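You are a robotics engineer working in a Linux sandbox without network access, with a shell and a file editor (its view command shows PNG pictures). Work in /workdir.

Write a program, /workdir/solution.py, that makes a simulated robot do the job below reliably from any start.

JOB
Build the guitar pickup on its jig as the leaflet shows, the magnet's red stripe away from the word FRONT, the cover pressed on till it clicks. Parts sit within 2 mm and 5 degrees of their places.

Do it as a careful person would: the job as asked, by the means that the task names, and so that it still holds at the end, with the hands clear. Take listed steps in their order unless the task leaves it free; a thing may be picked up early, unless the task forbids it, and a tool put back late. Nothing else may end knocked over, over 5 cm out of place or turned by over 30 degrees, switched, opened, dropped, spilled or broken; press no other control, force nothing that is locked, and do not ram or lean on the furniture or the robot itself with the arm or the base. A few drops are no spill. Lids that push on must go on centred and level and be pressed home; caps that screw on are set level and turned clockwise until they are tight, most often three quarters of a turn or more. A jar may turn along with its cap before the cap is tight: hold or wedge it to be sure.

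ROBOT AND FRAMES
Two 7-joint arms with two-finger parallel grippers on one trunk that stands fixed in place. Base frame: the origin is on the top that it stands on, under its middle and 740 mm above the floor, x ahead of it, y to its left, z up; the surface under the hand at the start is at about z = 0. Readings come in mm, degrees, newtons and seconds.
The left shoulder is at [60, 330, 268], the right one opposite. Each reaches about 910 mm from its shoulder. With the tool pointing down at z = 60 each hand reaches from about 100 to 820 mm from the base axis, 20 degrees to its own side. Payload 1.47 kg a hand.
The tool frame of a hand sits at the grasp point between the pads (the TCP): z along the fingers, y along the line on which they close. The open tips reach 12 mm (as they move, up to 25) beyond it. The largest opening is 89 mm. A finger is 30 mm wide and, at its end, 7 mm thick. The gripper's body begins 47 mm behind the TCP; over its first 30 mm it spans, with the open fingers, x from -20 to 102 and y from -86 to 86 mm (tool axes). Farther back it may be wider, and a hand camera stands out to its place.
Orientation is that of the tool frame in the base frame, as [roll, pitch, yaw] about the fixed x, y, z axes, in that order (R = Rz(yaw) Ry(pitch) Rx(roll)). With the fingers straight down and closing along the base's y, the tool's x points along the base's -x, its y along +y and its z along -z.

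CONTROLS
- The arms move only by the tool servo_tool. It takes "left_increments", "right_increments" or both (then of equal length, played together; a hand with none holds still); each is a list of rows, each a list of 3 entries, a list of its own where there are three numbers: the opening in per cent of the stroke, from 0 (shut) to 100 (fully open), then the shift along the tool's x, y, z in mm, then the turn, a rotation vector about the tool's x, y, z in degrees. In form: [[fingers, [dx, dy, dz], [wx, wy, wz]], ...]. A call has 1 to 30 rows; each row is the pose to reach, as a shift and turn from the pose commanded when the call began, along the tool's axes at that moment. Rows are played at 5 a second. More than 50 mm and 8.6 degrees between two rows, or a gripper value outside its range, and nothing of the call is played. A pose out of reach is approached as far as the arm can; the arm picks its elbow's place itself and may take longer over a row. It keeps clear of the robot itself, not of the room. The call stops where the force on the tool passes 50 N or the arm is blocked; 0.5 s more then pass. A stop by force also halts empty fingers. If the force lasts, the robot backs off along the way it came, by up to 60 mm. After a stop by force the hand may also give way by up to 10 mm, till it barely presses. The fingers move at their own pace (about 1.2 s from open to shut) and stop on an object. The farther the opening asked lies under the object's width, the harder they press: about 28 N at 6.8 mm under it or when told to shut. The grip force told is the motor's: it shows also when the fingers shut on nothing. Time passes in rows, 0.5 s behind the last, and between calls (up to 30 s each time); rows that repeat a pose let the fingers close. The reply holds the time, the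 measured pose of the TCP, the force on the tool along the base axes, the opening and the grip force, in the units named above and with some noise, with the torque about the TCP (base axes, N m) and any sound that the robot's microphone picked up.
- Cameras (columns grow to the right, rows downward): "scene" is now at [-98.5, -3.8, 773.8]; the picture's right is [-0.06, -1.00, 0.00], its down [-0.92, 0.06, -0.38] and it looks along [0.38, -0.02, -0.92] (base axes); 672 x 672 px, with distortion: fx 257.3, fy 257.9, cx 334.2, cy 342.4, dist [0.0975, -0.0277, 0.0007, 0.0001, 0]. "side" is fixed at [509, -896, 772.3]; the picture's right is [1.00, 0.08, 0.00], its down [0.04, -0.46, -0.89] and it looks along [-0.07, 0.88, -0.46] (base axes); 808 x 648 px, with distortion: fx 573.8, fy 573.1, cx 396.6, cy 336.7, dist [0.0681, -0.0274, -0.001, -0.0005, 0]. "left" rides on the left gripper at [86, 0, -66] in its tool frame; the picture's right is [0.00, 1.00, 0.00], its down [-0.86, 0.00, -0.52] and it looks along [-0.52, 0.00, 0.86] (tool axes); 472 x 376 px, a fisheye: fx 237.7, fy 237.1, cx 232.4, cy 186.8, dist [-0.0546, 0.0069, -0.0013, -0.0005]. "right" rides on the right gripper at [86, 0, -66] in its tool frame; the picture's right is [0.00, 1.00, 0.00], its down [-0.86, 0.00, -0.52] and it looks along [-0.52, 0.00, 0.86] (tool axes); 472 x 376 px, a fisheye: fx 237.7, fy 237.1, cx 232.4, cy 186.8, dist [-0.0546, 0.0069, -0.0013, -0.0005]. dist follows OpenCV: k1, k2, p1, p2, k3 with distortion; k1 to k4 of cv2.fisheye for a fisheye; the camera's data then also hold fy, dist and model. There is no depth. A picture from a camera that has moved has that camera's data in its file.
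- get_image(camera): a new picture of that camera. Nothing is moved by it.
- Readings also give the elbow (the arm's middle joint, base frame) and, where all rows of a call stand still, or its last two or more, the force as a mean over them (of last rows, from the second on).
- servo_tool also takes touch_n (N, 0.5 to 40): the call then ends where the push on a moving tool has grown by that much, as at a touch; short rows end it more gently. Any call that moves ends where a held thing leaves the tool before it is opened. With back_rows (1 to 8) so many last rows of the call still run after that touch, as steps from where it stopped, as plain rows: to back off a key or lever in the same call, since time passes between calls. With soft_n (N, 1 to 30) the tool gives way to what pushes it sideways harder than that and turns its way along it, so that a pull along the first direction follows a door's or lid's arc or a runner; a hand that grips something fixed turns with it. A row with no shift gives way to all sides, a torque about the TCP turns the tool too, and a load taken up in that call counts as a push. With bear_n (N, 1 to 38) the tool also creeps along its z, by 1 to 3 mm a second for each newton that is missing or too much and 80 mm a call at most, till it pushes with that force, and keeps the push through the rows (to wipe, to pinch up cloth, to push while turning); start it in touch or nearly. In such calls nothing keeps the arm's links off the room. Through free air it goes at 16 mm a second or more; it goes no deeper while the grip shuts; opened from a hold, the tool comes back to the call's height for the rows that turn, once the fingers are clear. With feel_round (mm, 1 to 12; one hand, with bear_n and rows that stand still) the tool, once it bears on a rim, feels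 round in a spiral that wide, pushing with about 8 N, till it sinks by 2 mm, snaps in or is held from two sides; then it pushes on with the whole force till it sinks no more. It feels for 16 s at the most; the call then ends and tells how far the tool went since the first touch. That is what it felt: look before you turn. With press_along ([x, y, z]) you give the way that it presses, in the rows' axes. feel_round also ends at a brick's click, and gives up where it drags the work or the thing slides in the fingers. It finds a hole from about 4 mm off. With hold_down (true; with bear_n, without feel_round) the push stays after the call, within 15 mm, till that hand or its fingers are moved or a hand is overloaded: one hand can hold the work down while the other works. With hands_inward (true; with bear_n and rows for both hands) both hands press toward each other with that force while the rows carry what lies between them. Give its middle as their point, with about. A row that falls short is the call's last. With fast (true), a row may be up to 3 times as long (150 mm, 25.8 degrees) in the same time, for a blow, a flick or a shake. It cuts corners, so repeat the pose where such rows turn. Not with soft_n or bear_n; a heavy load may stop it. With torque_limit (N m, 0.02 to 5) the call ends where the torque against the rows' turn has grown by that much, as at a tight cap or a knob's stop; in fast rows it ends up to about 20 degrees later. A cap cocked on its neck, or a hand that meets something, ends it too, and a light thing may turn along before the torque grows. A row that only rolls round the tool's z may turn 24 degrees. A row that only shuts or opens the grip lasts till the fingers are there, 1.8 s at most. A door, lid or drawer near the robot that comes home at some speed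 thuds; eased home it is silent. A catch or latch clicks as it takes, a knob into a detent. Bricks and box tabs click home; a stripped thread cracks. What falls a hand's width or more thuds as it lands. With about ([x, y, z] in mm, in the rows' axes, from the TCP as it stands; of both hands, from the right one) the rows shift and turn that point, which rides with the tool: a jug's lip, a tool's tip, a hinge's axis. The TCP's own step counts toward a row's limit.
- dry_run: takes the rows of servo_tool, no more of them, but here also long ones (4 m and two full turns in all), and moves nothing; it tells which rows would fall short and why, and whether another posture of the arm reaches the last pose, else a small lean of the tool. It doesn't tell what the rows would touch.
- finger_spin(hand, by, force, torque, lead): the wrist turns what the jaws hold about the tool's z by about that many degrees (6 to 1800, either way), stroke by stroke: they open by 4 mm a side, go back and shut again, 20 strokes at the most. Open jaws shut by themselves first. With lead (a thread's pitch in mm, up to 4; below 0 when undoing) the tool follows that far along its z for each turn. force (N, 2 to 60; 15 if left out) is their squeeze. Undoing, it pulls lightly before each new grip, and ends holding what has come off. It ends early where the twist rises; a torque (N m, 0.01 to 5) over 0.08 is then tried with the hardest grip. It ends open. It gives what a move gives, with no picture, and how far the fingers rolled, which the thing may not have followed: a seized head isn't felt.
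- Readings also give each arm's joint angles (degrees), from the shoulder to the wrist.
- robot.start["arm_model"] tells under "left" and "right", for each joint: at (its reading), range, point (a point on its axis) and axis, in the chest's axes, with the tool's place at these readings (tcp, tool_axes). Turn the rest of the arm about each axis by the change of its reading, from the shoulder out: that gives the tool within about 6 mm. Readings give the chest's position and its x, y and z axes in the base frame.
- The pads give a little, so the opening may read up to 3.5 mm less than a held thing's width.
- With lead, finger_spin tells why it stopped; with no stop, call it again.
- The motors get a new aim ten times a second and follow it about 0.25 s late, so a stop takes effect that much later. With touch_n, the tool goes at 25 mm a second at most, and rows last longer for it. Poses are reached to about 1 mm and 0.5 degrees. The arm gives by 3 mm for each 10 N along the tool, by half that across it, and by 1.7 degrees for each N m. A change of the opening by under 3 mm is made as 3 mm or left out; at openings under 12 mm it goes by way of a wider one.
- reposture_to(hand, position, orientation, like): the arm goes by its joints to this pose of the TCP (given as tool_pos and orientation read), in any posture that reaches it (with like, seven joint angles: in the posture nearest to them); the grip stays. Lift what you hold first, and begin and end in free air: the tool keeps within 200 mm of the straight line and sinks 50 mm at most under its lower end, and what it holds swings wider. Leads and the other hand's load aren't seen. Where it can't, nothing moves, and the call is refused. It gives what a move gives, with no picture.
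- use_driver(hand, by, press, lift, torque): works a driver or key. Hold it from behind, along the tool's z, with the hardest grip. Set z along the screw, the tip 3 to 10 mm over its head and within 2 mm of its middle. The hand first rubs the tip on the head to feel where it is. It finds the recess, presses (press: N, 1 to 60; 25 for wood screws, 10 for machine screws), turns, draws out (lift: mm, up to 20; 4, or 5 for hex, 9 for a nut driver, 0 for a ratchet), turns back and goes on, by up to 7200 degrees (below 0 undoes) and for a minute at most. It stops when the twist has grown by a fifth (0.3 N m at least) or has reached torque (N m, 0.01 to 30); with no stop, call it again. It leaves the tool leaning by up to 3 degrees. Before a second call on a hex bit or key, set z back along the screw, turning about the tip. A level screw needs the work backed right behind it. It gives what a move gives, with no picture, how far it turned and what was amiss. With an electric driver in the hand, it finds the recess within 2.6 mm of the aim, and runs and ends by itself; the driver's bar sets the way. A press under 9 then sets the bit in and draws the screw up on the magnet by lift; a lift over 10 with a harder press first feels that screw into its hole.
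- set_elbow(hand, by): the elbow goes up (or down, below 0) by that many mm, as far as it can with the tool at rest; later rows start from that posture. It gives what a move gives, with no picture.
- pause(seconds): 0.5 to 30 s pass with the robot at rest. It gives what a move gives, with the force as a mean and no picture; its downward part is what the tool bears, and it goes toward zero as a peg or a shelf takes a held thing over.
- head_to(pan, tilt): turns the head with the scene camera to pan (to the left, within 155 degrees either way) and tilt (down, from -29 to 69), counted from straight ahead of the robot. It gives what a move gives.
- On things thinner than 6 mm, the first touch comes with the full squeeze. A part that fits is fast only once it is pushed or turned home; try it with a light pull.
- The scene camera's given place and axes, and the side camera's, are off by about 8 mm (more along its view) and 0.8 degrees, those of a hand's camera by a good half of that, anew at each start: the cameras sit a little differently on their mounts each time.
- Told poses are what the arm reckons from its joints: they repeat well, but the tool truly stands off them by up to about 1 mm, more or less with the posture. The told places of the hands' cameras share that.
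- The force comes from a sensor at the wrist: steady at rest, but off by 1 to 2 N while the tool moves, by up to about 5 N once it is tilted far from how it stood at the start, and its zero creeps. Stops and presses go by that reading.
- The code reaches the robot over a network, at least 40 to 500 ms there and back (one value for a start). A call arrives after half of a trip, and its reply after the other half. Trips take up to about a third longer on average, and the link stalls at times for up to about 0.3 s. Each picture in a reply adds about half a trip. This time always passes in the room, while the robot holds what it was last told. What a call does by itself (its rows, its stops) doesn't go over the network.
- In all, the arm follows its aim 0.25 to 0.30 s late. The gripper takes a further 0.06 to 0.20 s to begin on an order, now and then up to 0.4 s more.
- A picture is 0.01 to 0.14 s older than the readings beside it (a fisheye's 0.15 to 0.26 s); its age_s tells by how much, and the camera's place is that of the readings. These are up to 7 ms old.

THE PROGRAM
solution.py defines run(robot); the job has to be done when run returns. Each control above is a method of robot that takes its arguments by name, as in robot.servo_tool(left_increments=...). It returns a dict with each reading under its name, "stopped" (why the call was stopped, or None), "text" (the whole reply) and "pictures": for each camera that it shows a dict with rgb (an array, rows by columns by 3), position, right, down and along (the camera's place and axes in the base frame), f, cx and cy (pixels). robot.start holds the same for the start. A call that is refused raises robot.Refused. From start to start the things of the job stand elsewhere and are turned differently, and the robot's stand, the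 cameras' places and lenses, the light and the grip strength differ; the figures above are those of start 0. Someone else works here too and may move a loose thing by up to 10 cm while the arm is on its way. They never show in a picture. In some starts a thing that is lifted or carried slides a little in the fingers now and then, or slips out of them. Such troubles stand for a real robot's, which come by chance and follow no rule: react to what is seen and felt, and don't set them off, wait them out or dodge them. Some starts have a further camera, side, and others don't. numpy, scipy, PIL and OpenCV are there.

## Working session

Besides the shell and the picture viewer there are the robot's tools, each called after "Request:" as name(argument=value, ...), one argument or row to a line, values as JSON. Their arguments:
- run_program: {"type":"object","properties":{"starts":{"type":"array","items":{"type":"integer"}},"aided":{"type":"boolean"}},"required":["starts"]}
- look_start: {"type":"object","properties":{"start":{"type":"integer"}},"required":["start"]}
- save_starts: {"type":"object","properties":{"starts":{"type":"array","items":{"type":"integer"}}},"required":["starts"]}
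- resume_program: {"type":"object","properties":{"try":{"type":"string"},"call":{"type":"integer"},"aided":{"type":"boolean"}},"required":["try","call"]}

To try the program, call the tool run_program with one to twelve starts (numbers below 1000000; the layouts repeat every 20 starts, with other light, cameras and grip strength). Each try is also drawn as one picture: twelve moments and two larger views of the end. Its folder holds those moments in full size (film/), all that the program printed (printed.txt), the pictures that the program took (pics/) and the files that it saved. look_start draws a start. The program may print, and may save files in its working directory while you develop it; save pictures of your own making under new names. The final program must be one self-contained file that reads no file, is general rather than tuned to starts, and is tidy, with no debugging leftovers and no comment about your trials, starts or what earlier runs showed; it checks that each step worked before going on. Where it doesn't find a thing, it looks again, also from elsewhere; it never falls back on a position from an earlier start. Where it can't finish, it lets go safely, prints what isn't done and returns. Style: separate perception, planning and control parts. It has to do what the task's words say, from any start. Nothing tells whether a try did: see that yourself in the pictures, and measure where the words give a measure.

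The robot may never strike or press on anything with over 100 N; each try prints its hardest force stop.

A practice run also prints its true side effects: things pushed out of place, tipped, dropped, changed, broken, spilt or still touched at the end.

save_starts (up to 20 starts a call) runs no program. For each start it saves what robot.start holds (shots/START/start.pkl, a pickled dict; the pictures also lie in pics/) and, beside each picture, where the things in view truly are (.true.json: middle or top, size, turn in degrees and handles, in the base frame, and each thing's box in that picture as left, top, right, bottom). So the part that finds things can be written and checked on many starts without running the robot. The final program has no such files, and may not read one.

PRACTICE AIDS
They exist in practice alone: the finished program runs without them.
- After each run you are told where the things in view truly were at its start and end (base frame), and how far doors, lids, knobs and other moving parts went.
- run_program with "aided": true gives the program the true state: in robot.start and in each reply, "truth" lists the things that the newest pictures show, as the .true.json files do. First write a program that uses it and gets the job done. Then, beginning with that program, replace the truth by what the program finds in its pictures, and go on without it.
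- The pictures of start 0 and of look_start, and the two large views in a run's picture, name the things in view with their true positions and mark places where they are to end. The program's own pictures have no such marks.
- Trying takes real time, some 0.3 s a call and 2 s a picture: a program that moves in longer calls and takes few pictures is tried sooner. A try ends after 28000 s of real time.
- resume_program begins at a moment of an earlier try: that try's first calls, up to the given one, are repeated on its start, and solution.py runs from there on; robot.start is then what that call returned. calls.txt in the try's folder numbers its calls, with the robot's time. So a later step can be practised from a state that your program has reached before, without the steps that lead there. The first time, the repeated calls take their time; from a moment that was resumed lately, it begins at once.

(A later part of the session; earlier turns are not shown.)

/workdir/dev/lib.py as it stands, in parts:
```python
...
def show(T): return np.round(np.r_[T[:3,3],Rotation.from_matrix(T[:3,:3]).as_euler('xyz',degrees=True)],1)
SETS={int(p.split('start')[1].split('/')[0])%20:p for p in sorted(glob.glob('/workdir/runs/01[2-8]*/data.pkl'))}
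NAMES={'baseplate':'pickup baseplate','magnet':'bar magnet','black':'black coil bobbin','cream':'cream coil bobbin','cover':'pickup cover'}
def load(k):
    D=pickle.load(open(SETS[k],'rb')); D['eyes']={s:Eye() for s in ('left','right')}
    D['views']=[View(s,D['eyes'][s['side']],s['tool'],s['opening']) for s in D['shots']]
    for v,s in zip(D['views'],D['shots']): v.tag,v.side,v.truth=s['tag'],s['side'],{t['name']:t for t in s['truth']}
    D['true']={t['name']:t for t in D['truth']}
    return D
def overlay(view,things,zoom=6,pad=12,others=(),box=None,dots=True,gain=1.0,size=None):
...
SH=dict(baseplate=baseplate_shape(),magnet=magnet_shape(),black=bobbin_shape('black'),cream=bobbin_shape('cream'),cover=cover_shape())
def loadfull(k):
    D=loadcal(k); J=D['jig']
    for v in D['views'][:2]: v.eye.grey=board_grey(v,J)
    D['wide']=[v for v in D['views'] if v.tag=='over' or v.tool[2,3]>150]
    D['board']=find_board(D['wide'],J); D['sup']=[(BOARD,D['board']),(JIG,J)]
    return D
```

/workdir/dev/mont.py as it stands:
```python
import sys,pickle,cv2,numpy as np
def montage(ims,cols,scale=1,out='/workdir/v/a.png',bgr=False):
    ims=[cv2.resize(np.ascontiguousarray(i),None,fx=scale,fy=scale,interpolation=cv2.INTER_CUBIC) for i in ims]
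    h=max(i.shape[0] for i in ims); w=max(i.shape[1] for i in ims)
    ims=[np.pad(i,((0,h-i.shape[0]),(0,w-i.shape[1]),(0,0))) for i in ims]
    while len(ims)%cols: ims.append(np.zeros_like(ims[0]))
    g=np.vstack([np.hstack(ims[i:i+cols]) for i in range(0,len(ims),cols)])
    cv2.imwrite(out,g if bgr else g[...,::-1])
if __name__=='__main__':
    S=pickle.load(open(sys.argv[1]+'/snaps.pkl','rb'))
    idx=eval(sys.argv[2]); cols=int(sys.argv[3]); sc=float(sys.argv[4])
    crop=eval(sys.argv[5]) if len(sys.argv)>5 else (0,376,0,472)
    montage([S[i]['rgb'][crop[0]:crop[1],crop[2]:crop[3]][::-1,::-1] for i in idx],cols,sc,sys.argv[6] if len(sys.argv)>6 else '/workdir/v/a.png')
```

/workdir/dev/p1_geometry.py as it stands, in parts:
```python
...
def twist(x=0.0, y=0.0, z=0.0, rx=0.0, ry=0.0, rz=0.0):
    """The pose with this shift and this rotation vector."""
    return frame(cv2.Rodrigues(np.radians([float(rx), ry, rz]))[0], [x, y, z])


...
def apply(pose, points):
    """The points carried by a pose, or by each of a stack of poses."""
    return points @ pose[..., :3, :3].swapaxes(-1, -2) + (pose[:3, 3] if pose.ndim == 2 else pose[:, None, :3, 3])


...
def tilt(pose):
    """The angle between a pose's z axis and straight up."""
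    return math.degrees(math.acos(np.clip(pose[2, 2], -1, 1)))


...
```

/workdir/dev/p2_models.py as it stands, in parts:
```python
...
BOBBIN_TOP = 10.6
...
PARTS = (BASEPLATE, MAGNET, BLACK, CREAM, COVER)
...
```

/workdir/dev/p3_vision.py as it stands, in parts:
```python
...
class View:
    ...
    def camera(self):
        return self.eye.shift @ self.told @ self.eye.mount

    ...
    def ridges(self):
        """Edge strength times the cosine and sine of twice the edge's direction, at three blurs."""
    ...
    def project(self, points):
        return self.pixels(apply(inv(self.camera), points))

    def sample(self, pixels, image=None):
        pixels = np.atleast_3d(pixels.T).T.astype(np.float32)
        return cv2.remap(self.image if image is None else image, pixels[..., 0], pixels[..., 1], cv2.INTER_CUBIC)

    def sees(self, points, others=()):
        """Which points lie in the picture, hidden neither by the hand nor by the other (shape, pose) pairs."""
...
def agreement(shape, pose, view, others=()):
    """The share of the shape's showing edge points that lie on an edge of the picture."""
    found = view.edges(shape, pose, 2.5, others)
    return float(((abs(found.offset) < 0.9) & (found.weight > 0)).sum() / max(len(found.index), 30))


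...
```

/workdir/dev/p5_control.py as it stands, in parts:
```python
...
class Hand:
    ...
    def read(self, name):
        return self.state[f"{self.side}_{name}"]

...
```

```bash
cd /workdir/dev; cat p4_planning.py p5_control.py
```

```text
# ======================================================================================== planning

class Obstacles:
    """The things of a scene as boxes that a hand has to keep clear of, each with its own margin."""

    def __init__(self, scene, but=None):
        bodies = [(twist(), TABLE, 0), (twist(), MAST, 8), (scene.board, BOARD.boxes, 0), (scene.jig, JIG.boxes, 0.3)]
        if scene.leaflet is not None:
            foot, width = scene.leaflet
            sheet = np.array([[(-width / 2 - 10, -2, -20), (width / 2 + 10, 30, 320)]])
            bodies.append((foot @ twist(rx=-LEAFLET_SLOPE), sheet, 4))
        if scene.rest is not None:
            bodies.append((scene.rest, MAGNET_REST, 0))
        bodies += [(scene.pose(part), part.shape.bounds[None], 0.3)
                   for part in (*scene.fitted, *scene.loose) if part is not but]
        entries = [(inv(pose @ twist(*(low + high) / 2)), (high - low) / 2, margin)
                   for pose, boxes, margin in bodies for low, high in boxes]
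        self.into, self.half, self.margin = map(np.array, zip(*entries))

    def clearances(self, poses, boxes):
        """How far the boxes that ride on each pose stay outside each obstacle's margin (separating axes)."""
        relative = self.into @ np.asarray(poses)[:, None]
        turn, shift = relative[..., :3, :3], relative[..., None, :3, 3]
        moving = turn.swapaxes(-1, -2)
        fixed = np.broadcast_to(np.eye(3), turn.shape)
        axes = np.concatenate([fixed, moving, *(np.cross(unit, moving) for unit in np.eye(3))], -2)
        length = norm(axes, axis=-1, keepdims=True)
        axes = np.where(length > 1e-4, axes / np.maximum(length, 1e-4), UP).swapaxes(-1, -2)
        apart = abs((boxes.mean(1) @ moving + shift) @ axes)
        apart -= (boxes[:, 1] - boxes[:, 0]) / 2 @ abs(moving @ axes) + self.half[:, None] @ abs(axes)
        return apart.max(-1).min(-1) - self.margin

    def clearance(self, poses, boxes):
        return self.clearances(poses, boxes).min()


class Arm:
    """Describes tool poses by position, lean and yaw, with the yaw counted the way the wrist can turn."""

    TURN_LIMIT = 148.0

    def __init__(self, shoulder):
        self.shoulder = np.array(shoulder[:2], float)

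    def azimuth(self, position):
        return math.degrees(math.atan2(*(position[:2] - self.shoulder)[::-1]))

    def coordinates(self, pose):
        axis = pose[:3, 2]
        lean = np.array([axis[1], -axis[0]]) / np.sinc(math.acos(np.clip(-axis[2], -1, 1)) / math.pi)
        yaw = heading(twist(0, 0, 0, *-np.degrees(lean)) @ pose)
        azimuth = self.azimuth(pose[:3, 3])
        return np.r_[pose[:3, 3], np.degrees(lean), azimuth + wrap(yaw - azimuth)]

    @staticmethod
    def pose(coordinates):
        return twist(*coordinates[:5]) @ pointing_down(0, 0, 0, coordinates[5])

    def turn(self, pose):
        return self.coordinates(pose)[5] - self.azimuth(pose[:3, 3])

    def strain(self, pose):
        """How awkward a pose is; infinite near the wrist's stops, the arms' stands or a stretched wrist."""
        wrist, lean = pose[:2, 3] - 200 * pose[:2, 2], 180 - tilt(pose)
        own, other = norm(wrist - self.shoulder), norm(wrist - self.shoulder * [1, -1])
        outward = pose[:2, 3] - self.shoulder
        lean_in = math.degrees(math.atan2(pose[:2, 2] @ outward / norm(outward), -pose[2, 2]))
        turn = abs(self.turn(pose))
        if not 185 < own < 760 or other < 150 or lean > 62 or lean_in > 0.04 * norm(outward) - 5 or turn > self.TURN_LIMIT:
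            return math.inf
        return 0.5 * (max(0, 280 - own) + max(0, 230 - other) + max(0, turn - 115) + lean) + 0.2 * max(0, own - 560)

    def between(self, start, end, step, swing):
        """Poses from start (left out) to end, both given as coordinates, at most step and swing apart."""
        change = end - start
        count = math.ceil(max(norm(change[:3]) / step, (norm(change[3:5]) + abs(change[5])) / swing, 1))
        return [self.pose(start + change * k / count) for k in range(1, count + 1)]

    def routes(self, start, end, via):
        """Ways from start to end as lists of coordinates, the lower and shorter ones first."""
        yield [start, end]
        for rise in (0, 8, 16, 24, 35, 50, 80, 130):
            height = max(start[2], end[2]) + rise
            here, there = (np.r_[source[:2], height, source[3:]] for source in (start, end))
            over = [np.r_[via[:2], height, source[3:]] for source in (start, end)]
            for middle in ([], [np.r_[here[:3], end[3:]]], [np.r_[there[:3], start[3:]]], over):
                yield [start, here, *middle, there, end]

    def route(self, start, end, boxes, obstacles, via, margin):
        """A clear way from one pose to another, or None."""
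        needed = np.minimum(margin, obstacles.clearances([start, end], boxes).min(0) - 0.5)
        for way in self.routes(self.coordinates(start), self.coordinates(end), via):
            legs = (self.between(a, b, 8, 5) for a, b in zip(way, way[1:]))
            if all((obstacles.clearances(leg, boxes) >= needed).all() and
                   all(abs(self.turn(pose)) < self.TURN_LIMIT + 10 for pose in leg[::3]) for leg in legs):
                return way
        return None


# Where a point lies for a look at it: how far towards the camera's side of the TCP, and how far below.
CLOSE = ((-10, 55), (-10, 80), (60, 70), (-70, 85), (60, 110), (-110, 110))
WIDE = ((0, 175), (70, 185), (-70, 175))


def outlooks(arm, here, point, stances, obstacles, taken):
    """Poses, with their costs, from which the camera sees a point from another side than in the views taken."""
    boxes, options = hand_boxes(FULL_OPENING), []
    for (rank, (ahead, below)), turn in itertools.product(enumerate(stances), range(-135, 136, 15)):
        pose = pointing_down(*point[:2], point[2] + below, arm.azimuth(point) + turn) @ twist(-ahead)
        ray = apply(pose, CAMERA) - point
        rays = [view.camera[:3, 3] - point for view in taken]
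        apart = min([math.degrees(math.acos(min(ray @ other / norm(ray) / norm(other), 1))) for other in rays] + [45])
        cost = arm.strain(pose) + 15 * rank + 4 * (45 - apart) + 0.1 * abs(arm.turn(pose) - arm.turn(here))
        if cost < math.inf and apart > 15 and obstacles.clearance([pose], boxes) > 5:
            options.append((cost, [pose], pose))
    return options


@dataclass
class Move:
    """Takes a part with the tool at a pose in the part's frame, and puts it at the target."""
    part: Part
    tool: np.ndarray
    width: float
    opening: float
    target: np.ndarray = None
    fits: bool = False

    def approach(self, pose):
        """The tool's pose with its tips just clear of the part that lies at the given pose."""
        nearest = apply(inv(self.tool), corners(self.part.shape.bounds))[:, 2].min()
        return pose @ self.tool @ twist(z=nearest - tip_reach(self.opening) - 10)

    def room(self, pose, obstacles):
        """The hand's clearance on its way in to the part at this pose, and while it closes."""
        way = [pose @ self.tool @ twist(z=-back) for back in (0, 12, 25, 40)]
        return min(obstacles.clearance(way, hand_boxes(self.opening)), obstacles.clearance(way[:1], hand_boxes(self.width)))

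    def waypoints(self, pose):
        grasp, place = pose @ self.tool, self.target @ self.tool
        return [self.approach(pose), grasp, twist(z=30) @ grasp, twist(z=30) @ place, place]


def grasps(arm, part, pose, grips, leans, obstacles):
    """The moves, as yet without a target, with which the arm can take a part, and their costs."""
    for (rank, grip), flip, lean in itertools.product(enumerate(grips), (0, 180), leans):
        if abs((pose @ grip.tool(flip, 0, 0))[2, 1]) > 0.5 or arm.strain(pose @ grip.tool(flip, 0, 0, lean)) == math.inf:
            continue
        for (shallow, depth), shift in itertools.product(enumerate(grip.depths), grip.shifts):
            for play in (8, 5):
                move = Move(part, grip.tool(flip, depth, shift, lean), grip.width, min(grip.width + play, FULL_OPENING))
                room = move.room(pose, obstacles)
                if room > 0.8:
                    cost = 15 * rank + 6 * shallow + abs(shift) + 3 * (8 - play) + 8 * max(0, 2 - room)
                    yield cost + arm.strain(pose @ move.tool), move
                    break


def fittings(arm, scene, part):
    """Moves that take a part straight to its seat."""
    pose, options = scene.loose[part], []
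    for cost, move in grasps(arm, part, pose, part.fitting_grips, [0], Obstacles(scene, part)):
        for turn in part.turns:
            target = scene.seat(part) @ twist(rz=turn)
            towards_front = (inv(scene.jig) @ target @ move.tool)[1, 3] < PIN_Y
            if not (part is CREAM and towards_front):
                fitting = replace(move, target=target, fits=True)
                options.append((cost + arm.strain(target @ move.tool), fitting.waypoints(pose), fitting))
    return [option for option in options if option[0] < math.inf]


def free_places(scene, part, obstacles):
    """Spots on the board with room for a part, with their costs."""
    radius, places = norm(part.shape.bounds[1, :2]), []
    box = np.array([[(-radius, -radius, 0), (radius, radius, 5)]])
    for x, y in itertools.product(np.linspace(-1, 1, 17) * (200 - radius), np.linspace(-1, 1, 8) * (100 - radius)):
        place = scene.board @ twist(x, y, BOARD_TOP)
        room = obstacles.clearances([place], box)[0, 1 + len(MAST) + 1:].min()
        way = norm(place[:2, 3] - scene.middle(part)[:2])
        if room > -6 and way > 25:
            places.append((0.1 * way + 3 * max(0, 20 - room) + 0.5 * max(0, 190 - place[0, 3]), place))
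    return sorted(places, key=first)[:6]


def layings(arm, scene, part):
    """Moves that lay a part down on a free spot, as nearly upright as one grip can turn it."""
    pose, obstacles, centre = scene.loose[part], Obstacles(scene, part), twist(*part.shape.middle)
    roll = math.degrees(math.atan2(pose[2, 1], pose[2, 2]))
    side = math.copysign(1, roll)
    rolls = [(0, 0)] if abs(roll) < 50 else [(0, 0), (15, 15 * side), (30, 25 * side), (300, 90 * side)]
    if abs(roll) > 125:
        rolls = [(0, 90), (0, -90), (20, 105), (20, -105), (300, 180)]
    grips = part.fitting_grips + part.other_grips
    taken = sorted(grasps(arm, part, pose, grips, range(-180, 180, 10), obstacles), key=first)
    places, options = free_places(scene, part, obstacles), []
    for roll_cost, new_roll in rolls:
        lying = twist(rx=new_roll) @ inv(centre)
        lying[2, 3] -= apply(lying, part.shape.points)[:, 2].min()
        bare = twist(1000, 0, 0.5) @ lying
        usable = [(cost, move) for cost, move in taken if tilt(bare @ move.tool) > 118 and
                  abs((bare @ move.tool)[2, 1]) < 0.1 and
                  apply(bare @ move.tool, corners(hand_boxes(move.opening)))[:, 2].min() > 0]
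        for (cost, move), (place_cost, place), yaw in itertools.product(usable[:8], places, range(0, 360, 30)):
            laying = replace(move, target=place @ twist(rz=yaw) @ lying)
            total = roll_cost + cost + place_cost + arm.strain(laying.target @ move.tool) + 0.2 * abs(wrap(2 * yaw))
            if total < math.inf:
                options.append((total, laying))
    clear = (entry for entry in sorted(options, key=first) if entry[1].room(twist(z=1) @ entry[1].target, obstacles) > 0.4)
    return [(cost, move.waypoints(pose), move) for cost, move in itertools.islice(clear, 200)]


# ======================================================================================== control

class Hand:
    """One arm with its gripper and camera. Its poses are in the frame that the calibration makes common."""

    FULL = 88.9

    def __init__(self, robot, side):
        self.robot, self.side, self.state = robot, side, robot.start
        self.arm = Arm(robot.start["arm_model"][side]["point"][0])
        self.eye = Eye()
        self.asked = self.FULL
        self.heard = ""

    def read(self, name):
        return self.state[f"{self.side}_{name}"]

    @property
    def told(self):
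        return frame(Rotation.from_euler("xyz", self.read("orientation"), degrees=True).as_matrix(), self.read("tool_pos"))

    @property
    def pose(self):
        return self.eye.shift @ self.told

    @property
    def opening(self):
        return self.read("gripper_width")

    @property
    def force(self):
        return np.array(self.read("force"))

    def rows(self, poses):
        here, percent = inv(self.pose), float(np.clip(100 * self.asked / self.FULL, 0, 100))
        changes = (untwist(here @ pose).tolist() for pose in poses)
        return {f"{self.side}_increments": [[percent, change[:3], change[3:]] for change in changes]}

    def play(self, poses, **options):
        """Plays the poses as one call and tells why it stopped, if it did."""
        self.state = self.robot.servo_tool(**self.rows(poses), **options)
        self.heard += str(self.state.get("heard", ""))
        return self.state["stopped"]

    def can_follow(self, corners):
        """Asks the robot whether the arm gets through these corner coordinates."""
        poses = [pose for a, b in zip(corners, corners[1:]) for pose in self.arm.between(a, b, 200, 50)]
        return "short" not in self.robot.dry_run(**self.rows(poses[:30]))["text"]

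    def follow(self, corners, step):
        for start, end in zip(corners, corners[1:]):
            if norm(end - start) < 1:
                continue
            poses = self.arm.between(start, end, step, 7.5)
            for first in range(0, len(poses), 18):
                chunk = poses[first:first + 18]
                stopped = self.play(chunk + chunk[-1:])
                if stopped or gap(self.pose, chunk[-1])[0] > 8:
                    raise Trouble(f"the {self.side} hand did not get through: {stopped}")

    def line(self, goal, step=8.0, **options):
        """Moves straight to a pose nearby."""
        start = self.pose
        change = untwist(inv(start) @ goal)
        count = math.ceil(min(max(norm(change[:3]) / step, norm(change[3:]) / 6, 1), 29))
        return self.play([start @ twist(*change * min(k / count, 1)) for k in range(1, count + 2)], **options)

    def unwind(self):
        """Lifts the hand a little and rolls the wrist away from the stop that it is nearer to."""
        model = self.robot.start["arm_model"][self.side]
        sense = np.dot(model["axis"][6], model["tool_axes"][2])
        self.line(twist(-20, 0, 20) @ self.pose @ twist(rz=-math.copysign(70, sense * self.read("joint angles")[6])))

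    def grip(self, opening):
        self.asked = opening
        self.play([self.pose] * 5)

    def lower(self, goal, direction, limit):
        """Steps along the direction to the goal, correcting sideways; tells whether it was pushed back first."""
        rest = self.force
        for _ in range(40):
            here = self.pose
            miss = goal[:3, 3] - here[:3, 3]
            left = miss @ direction
            if left < 0.7:
                return False
            step = 0.45 * (miss - left * direction) + direction * left / max(1, round(left / 1.5 - 0.2))
            turn = 0.45 * untwist(inv(here) @ goal)[3:]
            if self.play([twist(*step) @ here @ twist(0, 0, 0, *turn)]) or (rest - self.force) @ direction > limit:
                return True
        return True

    def look(self):
        picture = self.robot.get_image(camera=self.side)["pictures"][self.side]
        return View(picture, self.eye, self.told, self.opening)
```

```bash
cd /workdir/dev; cat lib.py s11.py d1.py; ls /workdir /workdir/runs
```

```text
import sys,pickle,os,glob,time
for _f in os.environ.get('PARTS','p1_geometry p2_models p3_vision p3b_search p4_planning').split():
    exec(compile(open(f'/workdir/dev/{_f}.py').read(),f'/workdir/dev/{_f}.py','exec'))
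sys.path.insert(0,'/workdir/dev')
from mont import montage
np.set_printoptions(suppress=True,precision=2,linewidth=200)
def show(T): return np.round(np.r_[T[:3,3],Rotation.from_matrix(T[:3,:3]).as_euler('xyz',degrees=True)],1)
SETS={int(p.split('start')[1].split('/')[0])%20:p for p in sorted(glob.glob('/workdir/runs/01[2-8]*/data.pkl'))}
NAMES={'baseplate':'pickup baseplate','magnet':'bar magnet','black':'black coil bobbin','cream':'cream coil bobbin','cover':'pickup cover'}
def load(k):
    D=pickle.load(open(SETS[k],'rb')); D['eyes']={s:Eye() for s in ('left','right')}
    D['views']=[View(s,D['eyes'][s['side']],s['tool'],s['opening']) for s in D['shots']]
    for v,s in zip(D['views'],D['shots']): v.tag,v.side,v.truth=s['tag'],s['side'],{t['name']:t for t in s['truth']}
    D['true']={t['name']:t for t in D['truth']}
    return D
def overlay(view,things,zoom=6,pad=12,others=(),box=None,dots=True,gain=1.0,size=None):
    pts=[view.outline(s,p,[o for o in [*things,*others] if o[0] is not s or o[1] is not p])[1] for s,p in things]
    allp=np.vstack(pts+[view.project(things[0][1][None,:3,3])])
    if box is None:
        lo=np.maximum(allp.min(0)-pad,0).astype(int); hi=(allp.max(0)+pad).astype(int)
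    else: lo,hi=np.array(box[:2]),np.array(box[2:])
    lo=np.minimum(lo,[460,364]); hi=np.maximum(hi,lo+4)
    im=np.clip(255*(view.image[lo[1]:hi[1],lo[0]:hi[0]]/255)**(1/gain),0,255).astype(np.uint8)
    if size: zoom=size/max(im.shape[:2])
    im=cv2.resize(im,None,fx=zoom,fy=zoom,interpolation=cv2.INTER_CUBIC)
    if dots:
      for k,p in enumerate(pts):
        for q in p:
            cv2.circle(im,tuple(np.round(((q-lo+0.5)*zoom-0.5)*16).astype(int)),14,[(0,255,0),(255,0,255),(0,255,255),(255,255,0),(255,0,0)][k%5],-1,cv2.LINE_AA,4)
    return np.ascontiguousarray(im[::-1,::-1])
def loadcal(k):
    D=load(k); cal=pickle.load(open('/workdir/dev/cal.pkl','rb'))[k]
    for s in cal:
        D['eyes'][s].mount=cal[s][1]; D['eyes'][s].shift=twist(*(cal['right'][0]-cal[s][0])[:3,3])
    D['jig']=cal['right'][0]
    return D
SH=dict(baseplate=baseplate_shape(),magnet=magnet_shape(),black=bobbin_shape('black'),cream=bobbin_shape('cream'),cover=cover_shape())
def loadfull(k):
    D=loadcal(k); J=D['jig']
    for v in D['views'][:2]: v.eye.grey=board_grey(v,J)
    D['wide']=[v for v in D['views'] if v.tag=='over' or v.tool[2,3]>150]
    D['board']=find_board(D['wide'],J); D['sup']=[(BOARD,D['board']),(JIG,J)]
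    return D
exec(open('/workdir/dev/lib.py').read())
R=pickle.load(open('/workdir/dev/poses.pkl','rb')); PT=dict(zip(SH,PARTS)); arms={'L':Arm((60,330)),'R':Arm((60,-330))}
for k in eval(sys.argv[1]):
    if k not in SETS: continue
    D=loadfull(k); S=Scene(); S.jig,S.board=D['jig'],D['board']; S.leaflet=find_leaflet(D['wide'],S.board); t0=time.time(); msg=f'{k:2d}'
    for p in (MAGNET,COVER,CREAM,BASEPLATE,BLACK):
        if not S.seek(p,D['wide']): msg+=f' NOTFOUND {p.name}'
    t1=time.time()
    for n,p in PT.items():
        vs=[v for v in D['views'] if v.tag==NAMES[n]]
        ok=S.measure(p,vs)
        if not ok: S.seek(p,vs[1:]); msg+=' (moved)'
        m=twist(*p.shape.middle); e=min((untwist(inv(R[k,n]@m)@S.loose[p]@m@twist(rz=a)) for a in p.turns),key=lambda e:norm(e[3:]))
        msg+=f' | {n[:5]} t{tilt(S.loose[p]):.0f}'+(f' ERR{e}' if norm(e[:3])>1.3 or norm(e[3:])>7 else '')
        gone=[q.name for v in vs for q in S.missing(v)]
        if gone: msg+=f' gone{gone}'
        o={a:fittings(arm,S,p) for a,arm in arms.items()}
        if not any(o.values()): o={a:layings(arm,S,p) for a,arm in arms.items()}; msg+=' LAY'
        msg+=' '+'/'.join(f'{min(map(first,v)):.0f}' if v else '-' for v in o.values())
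        del S.loose[p]; S.fitted[p]=inv(S.jig)@S.seat(p)
    print(msg,f'{t1-t0:.0f}+{time.time()-t1:.0f}s',flush=True)

import pickle
SH=[]
def snap(hand,tag):
    o=hand.robot.get_image(camera=hand.side); p=o['pictures'][hand.side]
    SH.append(dict(p,tag=tag,side=hand.side,tool=hand.told,opening=hand.opening,joints=hand.read('joint angles'),truth=o.get('truth')))
def truth(state,name):
    for t in state['truth']:
        if t['name']==name: return t
def run(robot):
    st=robot.start; L,R=Hand(robot,'left'),Hand(robot,'right'); meta={}
    def part(n):
        t=truth(st,n); return twist(*t['centre'][:2],t['foot_top_z'][0],rz=t['yaw'])
    J=part('pickup jig'); F=part('guitar pickup leaflet')@twist(y=-96,rx=-LEAFLET_SLOPE)
    ob=Obstacles([(twist(),MAST,8),(twist(),TABLE,0),(J,np.array([[(-65,-40,0),(65,40,28)],[(-210,-110,-9),(210,110,20)]],float),1),(F,np.array([[(-215,0,-20),(215,30,320)]],float),6)])
    def go(h,goal):
        c=h.arm.route(h.pose,goal,hand_boxes(h.asked),ob,J[:2,3]); h.follow(c,35)
    for h in (L,R): h.unwind()
    for h,s in ((L,1),(R,-1)): go(h,pointing_down(220,150*s,230,180)) if abs(h.pose[1,3])<abs((R if h is L else L).pose[1,3]) else None
    for h,s in ((L,1),(R,-1)): go(h,pointing_down(220,150*s,230,180))
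    for h in (L,R): snap(h,'over')
    park={L:pointing_down(300,420,280,-90),R:pointing_down(300,-420,280,90)}
    go(L,park[L])
    names=['pickup baseplate','bar magnet','black coil bobbin','cream coil bobbin','pickup cover']
    for h,s in ((R,1),(L,-1)):
        x,y=J[:2,3]; az=h.arm.azimuth(J[:3,3])
        h.asked=20; go(h,pointing_down(x,y,70,180)); h.line(pointing_down(x,y,52,180),1.5,touch_n=3); meta[h.side]=h.pose[2,3]-tip_reach(20)
        h.line(twist(z=22)@h.pose); h.asked=88.9
        for turn,back,z in [(135,10,82),(90,0,190),(45,10,82),(-45,10,82),(-90,0,190),(-135,10,82)]:
            go(h,pointing_down(x,y,z,az+turn*s)@twist(back)); snap(h,'cal')
        for n in names:
            P=part(n); cost=lambda g:abs(g.arm.reach(P[:3,3])-430)
            if min((L,R),key=cost) is not h: continue
            now=h.arm.turn(h.pose); C=[]
            for t in range(-135,136,15):
                for z in (58,85):
                    G=pointing_down(*P[:2,3],P[2,3]+z,h.arm.azimuth(P[:3,3])+t)@twist(10)
                    if ob.clearance([G],hand_boxes(88.9))[0]>3: C.append((t,z,G))
            pairs=[(abs(a[0]-now)+abs(a[0]-b[0])+3*(a[1]+b[1]),i,j) for i,a in enumerate(C) for j,b in enumerate(C) if abs(a[0]-b[0])>=75]
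            _,i,j=min(pairs)
            for k in (i,j):
                try: go(h,C[k][2])
                except Exception as e: print(n,'ERR',e,C[k][:2])
                snap(h,n)
        go(h,park[h])
    pickle.dump(dict(shots=SH,pad=meta,truth=st['truth']),open('data.pkl','wb'))
    print(meta)
/workdir:
dev
pics
runs
shots
solution.py
start0
v

/workdir/runs:
002_start7
003_start7
004_start4
005_start19
006_start19
007_start19
008_start19
009_start19
010_start19
011_start19
012_start20
012_start21
013_start22
013_start23
013_start24
013_start25
013_start26
013_start27
013_start28
013_start29
013_start30
014_start31
014_start32
014_start33
014_start34
014_start35
014_start36
014_start37
014_start38
014_start39
015_start22
015_start38
016_start22
017_start22
017_start23
017_start25
017_start26
017_start27
017_start29
017_start30
017_start31
018_start32
018_start33
018_start34
018_start35
018_start36
018_start37
018_start39
019_start22
```

```bash
cd /workdir/dev; cat e9.py x_hand.py; cat ../runs/011_start19/printed.txt | tail -60; cat mont.py
```

```text
def ring(hand,shape,P,tag,others=(),h=55,spread=(3,3,0.01,.01,.01,3),n=6,far=False):
    V=[]; hand.asked=89
    az=hand.az(P); turns=np.linspace(-140,140,n)
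    if wrap(heading(hand.pose)-hand.az(hand.pose))>0: turns=turns[::-1]
    for k,t in enumerate(turns):
        hand.travel(pointing_down(P[0,3],P[1,3],P[2,3]+h,az+t)@twist(-30 if far and k%2 else 10),P[2,3]+h if k else 105); V.append(hand.look(tag))
    F=refine(shape,P,V,[3,3,2,2,2,3],(6,5,4,3,2,2,1.5),others)
    P=refine(shape,P,V,spread,(6,5,4,3,2,2,1.5),others)
    print(tag,show(P),[round(agreement(shape,P,v,others),2) for v in V],'free',show(F))
    return P
def touch(hand,x,y,z,yaw,tag,op=0):
    hand.asked=op; hand.travel(pointing_down(x,y,z+tip_reach(op)+8,yaw)); hand.grip(op)
    hand.line(pointing_down(x,y,z+tip_reach(op)-4,yaw),step=1,touch_n=3)
    print('touch',tag,hand.pose[2,3]-tip_reach(op),hand.read('force'))
    hand.line(twist(z=15)@hand.pose)
def pick(hand,name,shape,G,width,P,gap=8):
    goal=P@G; hand.asked=width+gap
    hand.travel(twist(z=25)@goal); hand.line(twist(z=5)@goal); print(' touched',hand.lower(goal))
    hand.look(name+' open')
    hand.grip(width-8)
    held=inv(hand.pose)@P; print('held0',show(inv(held))); hand.look(name+' gripped')
    hand.line(twist(z=15)@hand.pose,step=5); print(' lifted',hand.read('gripper_width'),hand.read('force'))
    return held
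def over(hand,name,shape,held,seat,lift):
    hand.travel(twist(z=lift+8)@seat@inv(held))
    v=hand.look(name+' held')
    H=refine(shape,hand.pose@held,[v],[2,2,.02,1,1,3]); held=inv(hand.pose)@H
    print('held1',show(inv(held)),agreement(shape,H,v),'free',show(inv(inv(hand.pose)@refine(shape,H,[v],[5,5,5,5,5,5]))))
    return held
def release(hand,width):
    hand.grip(width+7); hand.line(twist(z=30)@hand.pose,step=6)
def run(robot):
    L=Hand(robot,'left'); L.mount=twist(-0.74,-2.67,-4.8,-0.7,-0.3,0); L.jig=twist(295.38,-9.93,8.9,rz=-89.94)
    plate,mag,bob,cov=baseplate_shape(),magnet_shape(),bobbin_shape(),cover_shape()
    B=twist(295.2,-10.42,26.9,rz=-90.4); on=[(plate,B)]
    for name,P,side,sh in (('black',twist(442,-10,-0.1,rz=147),-1,-3),('cream',twist(201,-10,8.9,rz=-123),1,5)):
        P=ring(L,bob,P,name,n=4,h=60)
        held=pick(L,name,bob,pointing_down(0,sh,(7 if side<0 else 2)+tip_reach(57),90),58,P,8)
        seat=B@twist(0,side*PIN_Y,SPACER_TOP,rz=180*(side<0))
        held=over(L,name,bob,held,seat,9); goal=seat@inv(held)
        L.line(twist(z=13)@goal); L.lower(twist(z=-2)@goal,3,log=True); print('seat err',untwist(inv(seat)@L.pose@held)); L.look(name+' seated')
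        release(L,58)
        M=ring(L,bob,seat,name+' on jig',on,n=4); print(name,'in plate',show(inv(B)@M)); on.append((bob,M))
    P=ring(L,cov,twist(293,-150,8.9,rz=-90),'cover',n=4)
    held=pick(L,'cover',cov,pointing_down(0,0,7+tip_reach(35),0),36,P)
    seat=B@twist(z=7)
    held=over(L,'cover',cov,held,seat,19); goal=seat@inv(held)
    L.line(twist(z=22)@goal); L.lower(twist(z=-2)@goal,4,log=True); print('seat err',untwist(inv(seat)@L.pose@held)); L.look('cover seated')
    for n in (8,12,16,20,25,30):
        s=L.play([L.pose]*5,bear_n=n); print('bear',n,untwist(inv(seat)@L.pose@held),L.read('force'),s,[k for k in L.state if not k.startswith(('left','right'))])
    L.look('pressed')
    release(L,36)
    M=ring(L,cov,seat,'cover on jig',on,n=6,spread=(2,2,2,2,2,3)); print('cover in plate',show(inv(B)@M))
    touch(L,*B[:2,3],53,-90,'cover top',28)

import pickle
np.set_printoptions(suppress=True,precision=2,linewidth=200)
SH=[]
def show(T): return np.round(np.r_[T[:3,3],Rotation.from_matrix(T[:3,:3]).as_euler('xyz',degrees=True)],2)
class Hand:
    def __init__(self, robot, side):
        self.robot, self.side, self.state = robot, side, robot.start
        self.asked=89.; self.mount=None; self.shoulder=np.array([60,330 if side=='left' else -330])
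    def read(self,k): return self.state[self.side+'_'+k]
    @property
    def pose(self): return frame(Rotation.from_euler('xyz',self.read('orientation'),degrees=True).as_matrix(),self.read('tool_pos'))
    def play(self, poses, **kw):
        here=inv(self.pose)
        rows=[]
        for p in poses:
            d=untwist(here@p); rows.append([min(100,max(0,self.asked/0.889)),list(d[:3]),list(d[3:])])
        self.state=self.robot.servo_tool(**{self.side+'_increments':rows},**kw)
        extra=[l for l in self.state['text'].split('\n') if not l.startswith(('left','right','chest','head','t:','stop'))]
        if extra: print('EXTRA',extra,[k for k in self.state if not k.startswith(('left','right'))])
        return self.state['stopped']
    def line(self, goal, step=30, **kw):
        a=self.pose; d=untwist(inv(a)@goal); n=min(29,max(1,math.ceil(norm(d[:3])/step),math.ceil(norm(d[3:])/8)))
        return self.play([a@twist(*(d*k/n)) for k in list(range(1,n+1))+[n]],**kw)
    def az(self,p): return math.degrees(math.atan2(*(p[:2,3]-self.shoulder)[::-1]))
    def goto(self, goal):
        a=self.pose; y0=self.az(a)+wrap(heading(a)-self.az(a)); y1=self.az(goal)+wrap(heading(goal)-self.az(goal))
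        n=max(1,math.ceil(abs(y1-y0)/8),math.ceil(norm(goal[:3,3]-a[:3,3])/35))
        P=[pointing_down(*(a[:3,3]+(goal[:3,3]-a[:3,3])*k/n),y0+(y1-y0)*k/n) for k in range(1,n+1)]
        while P:
            s=self.play(P[:20]+([P[-1]] if len(P)<=20 else [])); P=P[20:]
            if s: print('STOP',s)
    def travel(self,goal,h=105):
        a=self.pose
        if a[2,3]<h-2: a[2,3]=h; self.goto(a)
        b=goal.copy(); b[2,3]=max(h,b[2,3]); self.goto(b)
        if goal[2,3]<h: self.goto(goal)
    def grip(self,w):
        self.asked=w; p=self.pose; self.play([p]*6)
        print(' grip',w,self.read('gripper_width'),self.read('gripper_force'),self.read('force'))
    def creep(self, goal, step=1.5, touch=None, gain=0.6, log=True):
        for _ in range(30):
            a=self.pose; d=untwist(inv(a)@goal); left=d[2]
            if left<0.7: return None
            d*=gain; d[2]=left/max(1,round(left/step-0.2))
            s=self.play([a@twist(*d)],**({'touch_n':touch} if touch else {}))
            if log: print('   creep',untwist(inv(goal)@self.pose),self.read('force'),self.read('gripper_width'),(s or '')[:70])
            if s: return s
    def lower(self, goal, limit=3, step=1.5, log=False):
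        rest=np.array(self.read('force'))
        for _ in range(40):
            a=self.pose; d=untwist(inv(a)@goal); left=d[2]
            if left<0.7: return False
            d*=0.6; d[2]=left/max(1,round(left/step-0.2))
            s=self.play([a@twist(*d)]); f=np.array(self.read('force'))-rest
            if log: print('   lower',untwist(inv(goal)@self.pose),f,self.read('gripper_width'),(s or '')[:70])
            if f[2]>limit or s: return True
    def look(self,tag=''):
        o=self.robot.get_image(camera=self.side); p=o['pictures'][self.side]
        SH.append(dict(p,tag=tag,side=self.side,tool=self.pose,opening=self.read('gripper_width'),mount=self.mount,truth=o.get('truth')))
        pickle.dump(SH,open('snaps.pkl','wb'))
        return View(p,self.pose,self.read('gripper_width'),self.mount)
def truth(state,name):
    for t in state['truth']:
        if t['name']==name: return t
def calib(hand,J):
    s=1 if hand.side=='right' else -1
    x,y=J[:2,3]
    hand.asked=20; hand.travel(pointing_down(x,y,70,180))
    st=hand.line(pointing_down(x,y,52,180),step=1.5,touch_n=3)
    z=hand.pose[2,3]-tip_reach(20); print('pad z',z, hand.read('force'),st)
    hand.asked=89; J=J.copy(); J[2,3]=z-JIG_PAD
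    V=[]
    for yaw,back,side,h in [(180,15,0,85),(140,0,70,150),(90,20,0,85),(90,-40,0,170),(45,0,-50,130),(0,15,0,85)]:
        hand.travel(pointing_down(x,y,h,yaw*s)@twist(back,side),85); V.append(hand.look('cal'))
    J,hand.mount=calibrate(jig_shape(),J,V)
    print(hand.side,'jig',show(J),'mount',show(hand.mount),[round(agreement(jig_shape(),J,v),2) for v in V])
    hand.jig=J
   lower [-0.07  0.12 -3.33 -0.05 -0.07 -0.19] [-0.2  0.2 -0.2] 57.7 
   lower [-0.28 -0.28 -2.54  0.14 -0.07  0.21] [-1.2  0.6  2.9] 57.7 
   lower [-0.49 -0.48 -2.34 -0.05 -0.07 -0.29] [-1.7  1.7  6.6] 57.7 
seat err [-0.48 -0.55  0.33 -0.07 -0.05  0.29]
 grip 65 64.7 0.1 [-0.1, -0.1, 0.5]
black on jig [287.35 -10.51  41.1   -0.     0.    89.23] [0.75, 0.68, 0.78, 0.73] free [287.46 -10.51  41.17  -0.63   0.21  89.31]
black in plate [  0.14  -7.85  14.2   -0.     0.   179.63]
cream [ 201.45   -9.83    8.9    -0.      0.   -122.69] [0.75, 0.92, 0.79, 0.86] free [ 201.42   -9.81    9.12   -0.2    -0.01 -122.71]
 touched False
 grip 50 57.7 27.7 [0.3, 0.1, 0.7]
held0 [  0.04   5.43  24.1  180.    -0.    89.99]
 lifted 57.7 [0.1, 0.1, 0.4]
held1 [  -0.15    5.33   24.08 -179.7     0.23   89.22] 0.8754098360655738 free [   0.24    5.13   23.73 -178.81    0.76   88.14]
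   lower [  0.32  -0.05 -13.73  -0.1    0.13  -0.18] [-0.1  0.3 -0.5] 57.7 
   lower [  0.32  -0.04 -12.43   0.5   -0.27  -0.18] [ 0.1  0.  -0.2] 57.7 
   lower [ -0.28  -0.42 -10.72  -0.1    0.13   0.22] [0.3 0.  0.6] 57.7 
   lower [-0.36  0.29 -9.42 -0.   -0.37 -0.28] [0.  0.1 0.2] 57.7 
   lower [ 0.75  0.28 -6.93 -0.1   0.13  0.32] [-0.3  0.   0.3] 57.7 
   lower [-0.05  0.1  -6.22 -0.1   0.23  0.22] [1.  0.1 0.1] 57.7 
   lower [-0.05 -0.39 -3.92 -0.1  -0.37 -0.28] [ 0.4 -0.5  0.3] 57.7 
   lower [-0.24  0.12 -2.72  0.2   0.23  0.21] [ 0.3 -0.1  2.2] 57.7 
   lower [ 0.07  0.12 -2.42 -0.1  -0.27 -0.08] [-0.9  0.8  5.5] 57.7 
seat err [ 0.18 -0.04  0.45 -0.27 -0.1   0.08]
 grip 65 64.7 0.0 [0.4, 0.0, 0.4]
cream on jig [302.95  -9.77  41.11   0.     0.   -90.64] [0.85, 0.74, 0.79, 0.8] free [302.89  -9.78  41.64  -0.34   0.12 -90.76]
cream in plate [-0.7   7.74 14.21  0.    0.   -0.24]
cover [ 293.27 -150.21    8.9     0.      0.    -89.98] [0.82, 0.93, 0.86, 0.8] free [ 293.36 -150.21    9.03    0.47   -0.04  -89.94]
 touched False
 grip 28 35.5 27.6 [0.3, 0.6, 0.8]
held0 [ -0.11  -0.07  32.   180.    -0.1    0.28]
 lifted 35.5 [0.2, 0.7, 0.0]
held1 [  0.42  -0.36  32.   179.99  -0.45   0.14] 0.8628318584070797 free [  0.07  -0.4   31.41 179.95  -0.12   0.16]
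   lower [  0.25   0.44 -22.5   -0.09   0.05  -0.06] [-0.4 -0.1 -0.2] 35.5 
   lower [  0.53  -0.76 -21.3   -0.09   0.05  -0.06] [-0.3  0.2 -0.3] 35.5 
   lower [ -0.57   0.34 -20.11  -0.09   0.05  -0.06] [-0.3 -0.1 -0.2] 35.5 
   lower [  0.51   0.44 -17.7   -0.09   0.05  -0.06] [ 0.  -0.1 -0.3] 35.5 
   lower [ -0.41  -0.56 -16.6    0.51  -0.35   0.04] [0.  0.1 0. ] 35.5 
   lower [ -0.52   0.24 -14.81  -0.09   0.05  -0.06] [-0.1  0.1 -0.4] 35.5 
   lower [  0.77   0.33 -13.6   -0.09   0.05  -0.06] [-0.5  0.1 -0.2] 35.5 
   lower [ -0.34  -0.86 -12.5   -0.09   0.05  -0.06] [-0.4  0.1 -0.2] 35.5 
   lower [ -0.25   0.34 -10.4   -0.09   0.05  -0.06] [-0.2  0.3 -0.2] 35.5 
   lower [-0.26  0.14 -9.1  -0.09  0.05 -0.06] [-0.1 -0.2 -0.1] 35.5 
   lower [ 0.12 -0.06 -6.9  -0.09  0.05 -0.06] [-0.4 -0.3 -0.5] 35.5 
   lower [ 0.11  0.04 -6.    0.51 -0.35  0.04] [-0.3  0.4 -0.2] 35.5 
   lower [ 0.3  -0.27 -4.1  -0.09  0.05 -0.06] [-0.7  0.6  0. ] 35.5 
   lower [ 0.3  -0.37 -4.   -0.09 -0.05 -0.06] [-0.9  0.5  2.1] 35.5 
   lower [ 0.4  -0.17 -3.8   0.11 -0.15  0.14] [-0.6  1.3  6.6] 35.5 
seat err [ 0.28  0.23  1.8   0.11  0.15 -0.14]
bear 8 [ 0.38  0.38  1.7   0.01  0.15 -0.44] [-2.0, 1.5, 9.3] None ['stopped', 'text', 't', 'chest position', 'chest axes', 'head pan, tilt', 'truth', 'pictures']
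bear 12 [ 0.58  0.54  1.8   0.11  0.15 -0.44] [-1.0, 3.7, 11.9] None ['stopped', 'text', 't', 'chest position', 'chest axes', 'head pan, tilt', 'truth', 'pictures']
bear 16 [ 0.64  0.64  1.7   0.11  0.05 -0.44] [-2.1, 3.8, 15.6] None ['stopped', 'text', 't', 'chest position', 'chest axes', 'head pan, tilt', 'truth', 'pictures']
bear 20 [ 0.94  0.74  1.5   0.11  0.05 -0.44] [-3.1, 5.3, 19.5] None ['stopped', 'text', 't', 'chest position', 'chest axes', 'head pan, tilt', 'truth', 'pictures']
EXTRA ['heard: snap'] ['stopped', 'text', 't', 'chest position', 'chest axes', 'head pan, tilt', 'heard', 'truth', 'pictures']
bear 25 [ 0.59  0.84  0.3   0.11 -0.05 -0.44] [-4.8, 9.6, 25.4] None ['stopped', 'text', 't', 'chest position', 'chest axes', 'head pan, tilt', 'heard', 'truth', 'pictures']
bear 30 [ 2.    0.94 -3.9   0.11 -0.25 -0.44] [-5.4, 7.6, 25.3] None ['stopped', 'text', 't', 'chest position', 'chest axes', 'head pan, tilt', 'truth', 'pictures']
 grip 43 42.5 0.0 [-0.2, 0.3, 0.2]
cover on jig [295.84 -10.96  34.88  -0.72  -0.06 -90.65] [0.94, 0.87, 0.89, 0.78, 0.98, 0.89] free [295.83 -10.96  34.88  -0.73  -0.05 -90.66]
cover in plate [ 0.54  0.64  7.98 -0.72 -0.06 -0.25]
 grip 28 28.1 0.1 [0.3, 0.5, 0.4]
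touch cover top 53.65407441273712 [0.5, 0.5, 1.0]
import sys,pickle,cv2,numpy as np
def montage(ims,cols,scale=1,out='/workdir/v/a.png',bgr=False):
    ims=[cv2.resize(np.ascontiguousarray(i),None,fx=scale,fy=scale,interpolation=cv2.INTER_CUBIC) for i in ims]
    h=max(i.shape[0] for i in ims); w=max(i.shape[1] for i in ims)
    ims=[np.pad(i,((0,h-i.shape[0]),(0,w-i.shape[1]),(0,0))) for i in ims]
    while len(ims)%cols: ims.append(np.zeros_like(ims[0]))
    g=np.vstack([np.hstack(ims[i:i+cols]) for i in range(0,len(ims),cols)])
    cv2.imwrite(out,g if bgr else g[...,::-1])
if __name__=='__main__':
    S=pickle.load(open(sys.argv[1]+'/snaps.pkl','rb'))
    idx=eval(sys.argv[2]); cols=int(sys.argv[3]); sc=float(sys.argv[4])
    crop=eval(sys.argv[5]) if len(sys.argv)>5 else (0,376,0,472)
    montage([S[i]['rgb'][crop[0]:crop[1],crop[2]:crop[3]][::-1,::-1] for i in idx],cols,sc,sys.argv[6] if len(sys.argv)>6 else '/workdir/v/a.png')
```

View /workdir/start0/pics/000_scene.png

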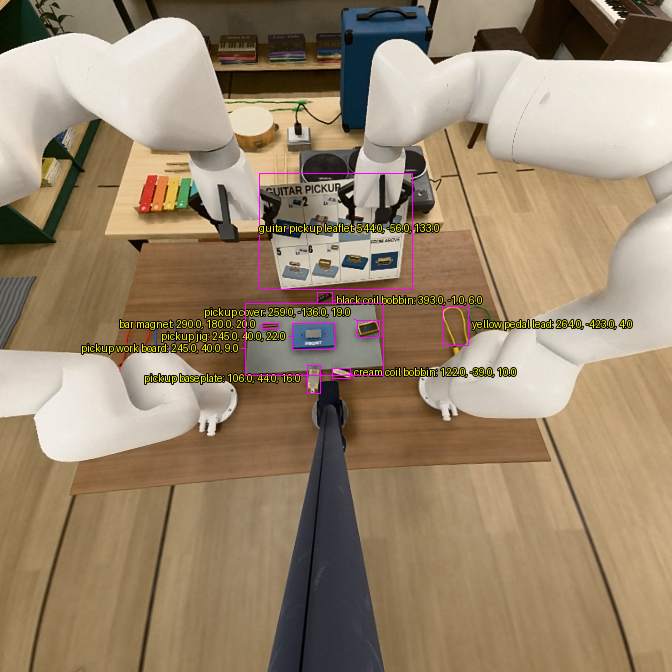

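```bash
cd /workdir/dev; export OMP_NUM_THREADS=1 OPENBLAS_NUM_THREADS=1; cat > s12.py <<'EOF'
exec(open('/workdir/dev/lib.py').read())
R=pickle.load(open('/workdir/dev/poses.pkl','rb')); PT=dict(zip(SH,PARTS))
def ridge(view,pts,tan):
    p=view.project(pts); d=view.project(pts+0.1*tan)-p; x,y=d.T
    r=view.sample(p,view.ridges[0])[0]
    return (((y*y-x*x)*r[:,0]-2*x*y*r[:,1])/(x*x+y*y+1e-9)).mean()
for k in SETS:
    D=loadfull(k)
    for n in ('black','cream'):
        sh=SH[n]; idx=sh.points[:,2]>BOBBIN_TOP+0.2
        out=[]
        for v in D['views']:
            if norm(v.camera[:3,3]-R[k,n][:3,3])>200: continue
            for nm,g in (('top',R[k,n]),('BOT',R[k,n]@twist(z=BOBBIN_TOP,rx=180))):
                eye=apply(inv(g),v.camera[:3,3]); f=eye[2]/norm(eye)
                pts=apply(g,sh.points[idx])
                if f>0.2 and v.sees(pts).all() and agreement(sh,R[k,n],v)>0.4:
                    out.append(f'{nm} f{f:.2f} d{norm(eye):.0f} {ridge(v,pts,sh.tangents[idx]@g[:3,:3].T):.2f}'+('*' if v.tag==NAMES[n] else ''))
        print(k,n,f't{tilt(R[k,n]):.0f}',' | '.join(out))
EOF
python s12.py
```

```text
0 black t4 top f0.87 d172 0.57 | top f0.79 d198 0.63 | top f0.77 d153 0.34* | top f0.76 d154 0.56*
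0 cream t15 top f0.55 d169 0.28 | top f0.69 d170 0.22 | top f0.61 d167 0.37 | top f0.57 d142 0.49* | top f0.68 d143 0.18*
1 black t0 top f0.78 d162 0.32* | top f0.78 d161 0.47* | top f0.70 d172 0.56
1 cream t1 top f0.82 d172 0.43 | top f0.78 d180 0.19 | top f0.70 d193 0.39 | top f0.78 d152 0.32* | top f0.80 d153 0.23*
4 black t0 top f0.77 d161 0.23* | top f0.78 d160 0.51*
4 cream t1 top f0.94 d150 0.29 | top f0.77 d177 0.32 | top f0.86 d164 0.01 | top f0.87 d158 0.31 | top f0.77 d157 0.25* | top f0.77 d159 0.29* | top f0.72 d169 0.24
8 black t1 top f0.85 d171 0.29 | top f0.94 d159 0.39 | top f0.82 d165 0.53* | top f0.80 d165 0.60*
8 cream t91 top f0.62 d190 0.08 | BOT f0.61 d161 0.38* | top f0.34 d171 0.27
18 black t0 top f0.72 d198 0.51 | top f0.85 d151 0.59 | top f0.96 d134 0.65 | top f0.79 d153 0.51* | top f0.79 d153 0.55*
18 cream t1 top f0.79 d162 0.35* | top f0.79 d163 0.34*
2 black t0 top f0.79 d150 0.59* | top f0.80 d149 0.57*
2 cream t2 top f0.79 d148 0.36* | top f0.78 d149 0.28* | top f0.95 d122 0.39
3 black t1 top f0.68 d196 0.30 | top f0.73 d172 0.42 | top f0.88 d146 0.56 | top f0.78 d152 0.62* | top f0.79 d152 0.53*
3 cream t24 top f0.95 d148 0.28* | top f0.80 d146 0.34* | top f0.68 d136 0.13 | top f0.78 d137 0.44
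5 black t1 top f0.77 d155 0.31* | top f0.78 d155 0.46*
5 cream t0 top f0.73 d176 0.17 | top f0.77 d154 0.17* | top f0.77 d156 0.24*
6 black t0 top f0.90 d154 0.53 | top f0.80 d155 0.54* | top f0.80 d154 0.51*
6 cream t15 top f0.73 d148 0.36* | top f0.89 d150 0.20* | top f0.71 d159 0.38
7 black t1 top f0.80 d152 0.28* | top f0.80 d154 0.48* | top f0.77 d159 0.47
7 cream t1 top f0.97 d143 0.33 | top f0.74 d186 0.16 | top f0.92 d152 0.29 | top f0.80 d173 0.33 | top f0.76 d160 0.29* | top f0.78 d161 0.25* | top f0.66 d188 0.24
9 black t1 top f0.83 d140 0.65* | top f0.64 d187 0.52
9 cream t1 top f0.77 d148 0.25* | top f0.78 d148 0.11* | top f0.80 d158 0.23 | top f0.97 d129 0.14
10 black t1 top f0.77 d148 0.32* | top f0.78 d147 0.59*
10 cream t25 top f0.34 d190 0.19 | top f0.73 d111 0.33 | top f0.49 d184 0.29 | top f0.45 d151 0.44* | top f0.70 d155 0.25*
11 black t5 top f0.80 d196 0.40 | top f0.80 d160 0.60* | top f0.75 d160 0.36*
11 cream t1 top f0.79 d152 0.60* | top f0.79 d153 0.38*
13 black t1 top f0.79 d157 0.60* | top f0.80 d157 0.48*
13 cream t13 top f0.54 d170 0.36 | top f0.68 d197 0.47 | top f0.62 d151 0.23* | top f0.75 d151 0.36*
14 black t5 top f0.78 d193 0.55 | top f0.74 d150 0.41* | top f0.75 d150 0.55*
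14 cream t2 top f0.77 d152 0.55* | top f0.76 d151 0.32* | top f0.82 d143 0.43
15 black t2 top f0.77 d159 0.37* | top f0.79 d159 0.59*
15 cream t1 top f0.92 d150 0.31 | top f0.80 d175 0.24 | top f0.58 d197 0.31 | top f0.83 d163 0.36 | top f0.88 d153 0.32 | top f0.76 d157 0.25* | top f0.77 d156 0.23* | top f0.63 d191 0.20
16 black t0 top f0.78 d151 0.25* | top f0.78 d150 0.50*
16 cream t1 top f0.77 d152 0.28* | top f0.79 d153 0.22* | top f0.91 d141 0.39
17 black t13 top f0.89 d156 0.49* | top f0.73 d155 0.63* | top f0.64 d171 0.03
17 cream t2 top f0.95 d154 0.29 | top f0.83 d173 0.25 | top f0.78 d166 0.20 | top f0.82 d160 0.30* | top f0.80 d162 0.17* | top f0.76 d188 0.08
19 black t1 top f0.79 d164 0.56* | top f0.80 d163 0.43*
19 cream t0 top f0.99 d133 0.21 | top f0.73 d180 0.25 | top f0.61 d178 0.27 | top f0.99 d147 0.21 | top f0.77 d189 0.14 | top f0.81 d164 0.23* | top f0.81 d163 0.54*
```

```bash
cd /workdir/dev; export OMP_NUM_THREADS=1 OPENBLAS_NUM_THREADS=1; cat > s13.py <<'EOF'
exec(open('/workdir/dev/lib.py').read())
R=pickle.load(open('/workdir/dev/poses.pkl','rb'))
k,n=8,'cream'
D=loadfull(k); print(D['true'][NAMES[n]], show(R[k,n]))
ims=[]
for v in D['views']:
    eye=apply(inv(R[k,n]),v.camera[:3,3])
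    if norm(eye)<260 and v.sees(R[k,n][None,:3,3]).all():
        im=overlay(v,[(SH[n],R[k,n])],dots=False,size=380,pad=8); cv2.putText(im,f'{eye[2]/norm(eye):.2f}',(5,20),0,0.7,(255,0,0),2); ims.append(im)
montage(ims[:8],4)
EOF
python s13.py
```

```text
{'name': 'cream coil bobbin', 'centre': [166.0, -97.0, 7.0], 'size': [58.0, 15.0, 11.0], 'yaw': 81.0, 'tilt': 90, 'foot_top_z': [0.0, 15.0]} [159.6 -96.    7.3  90.6  -0.1  81. ]
```

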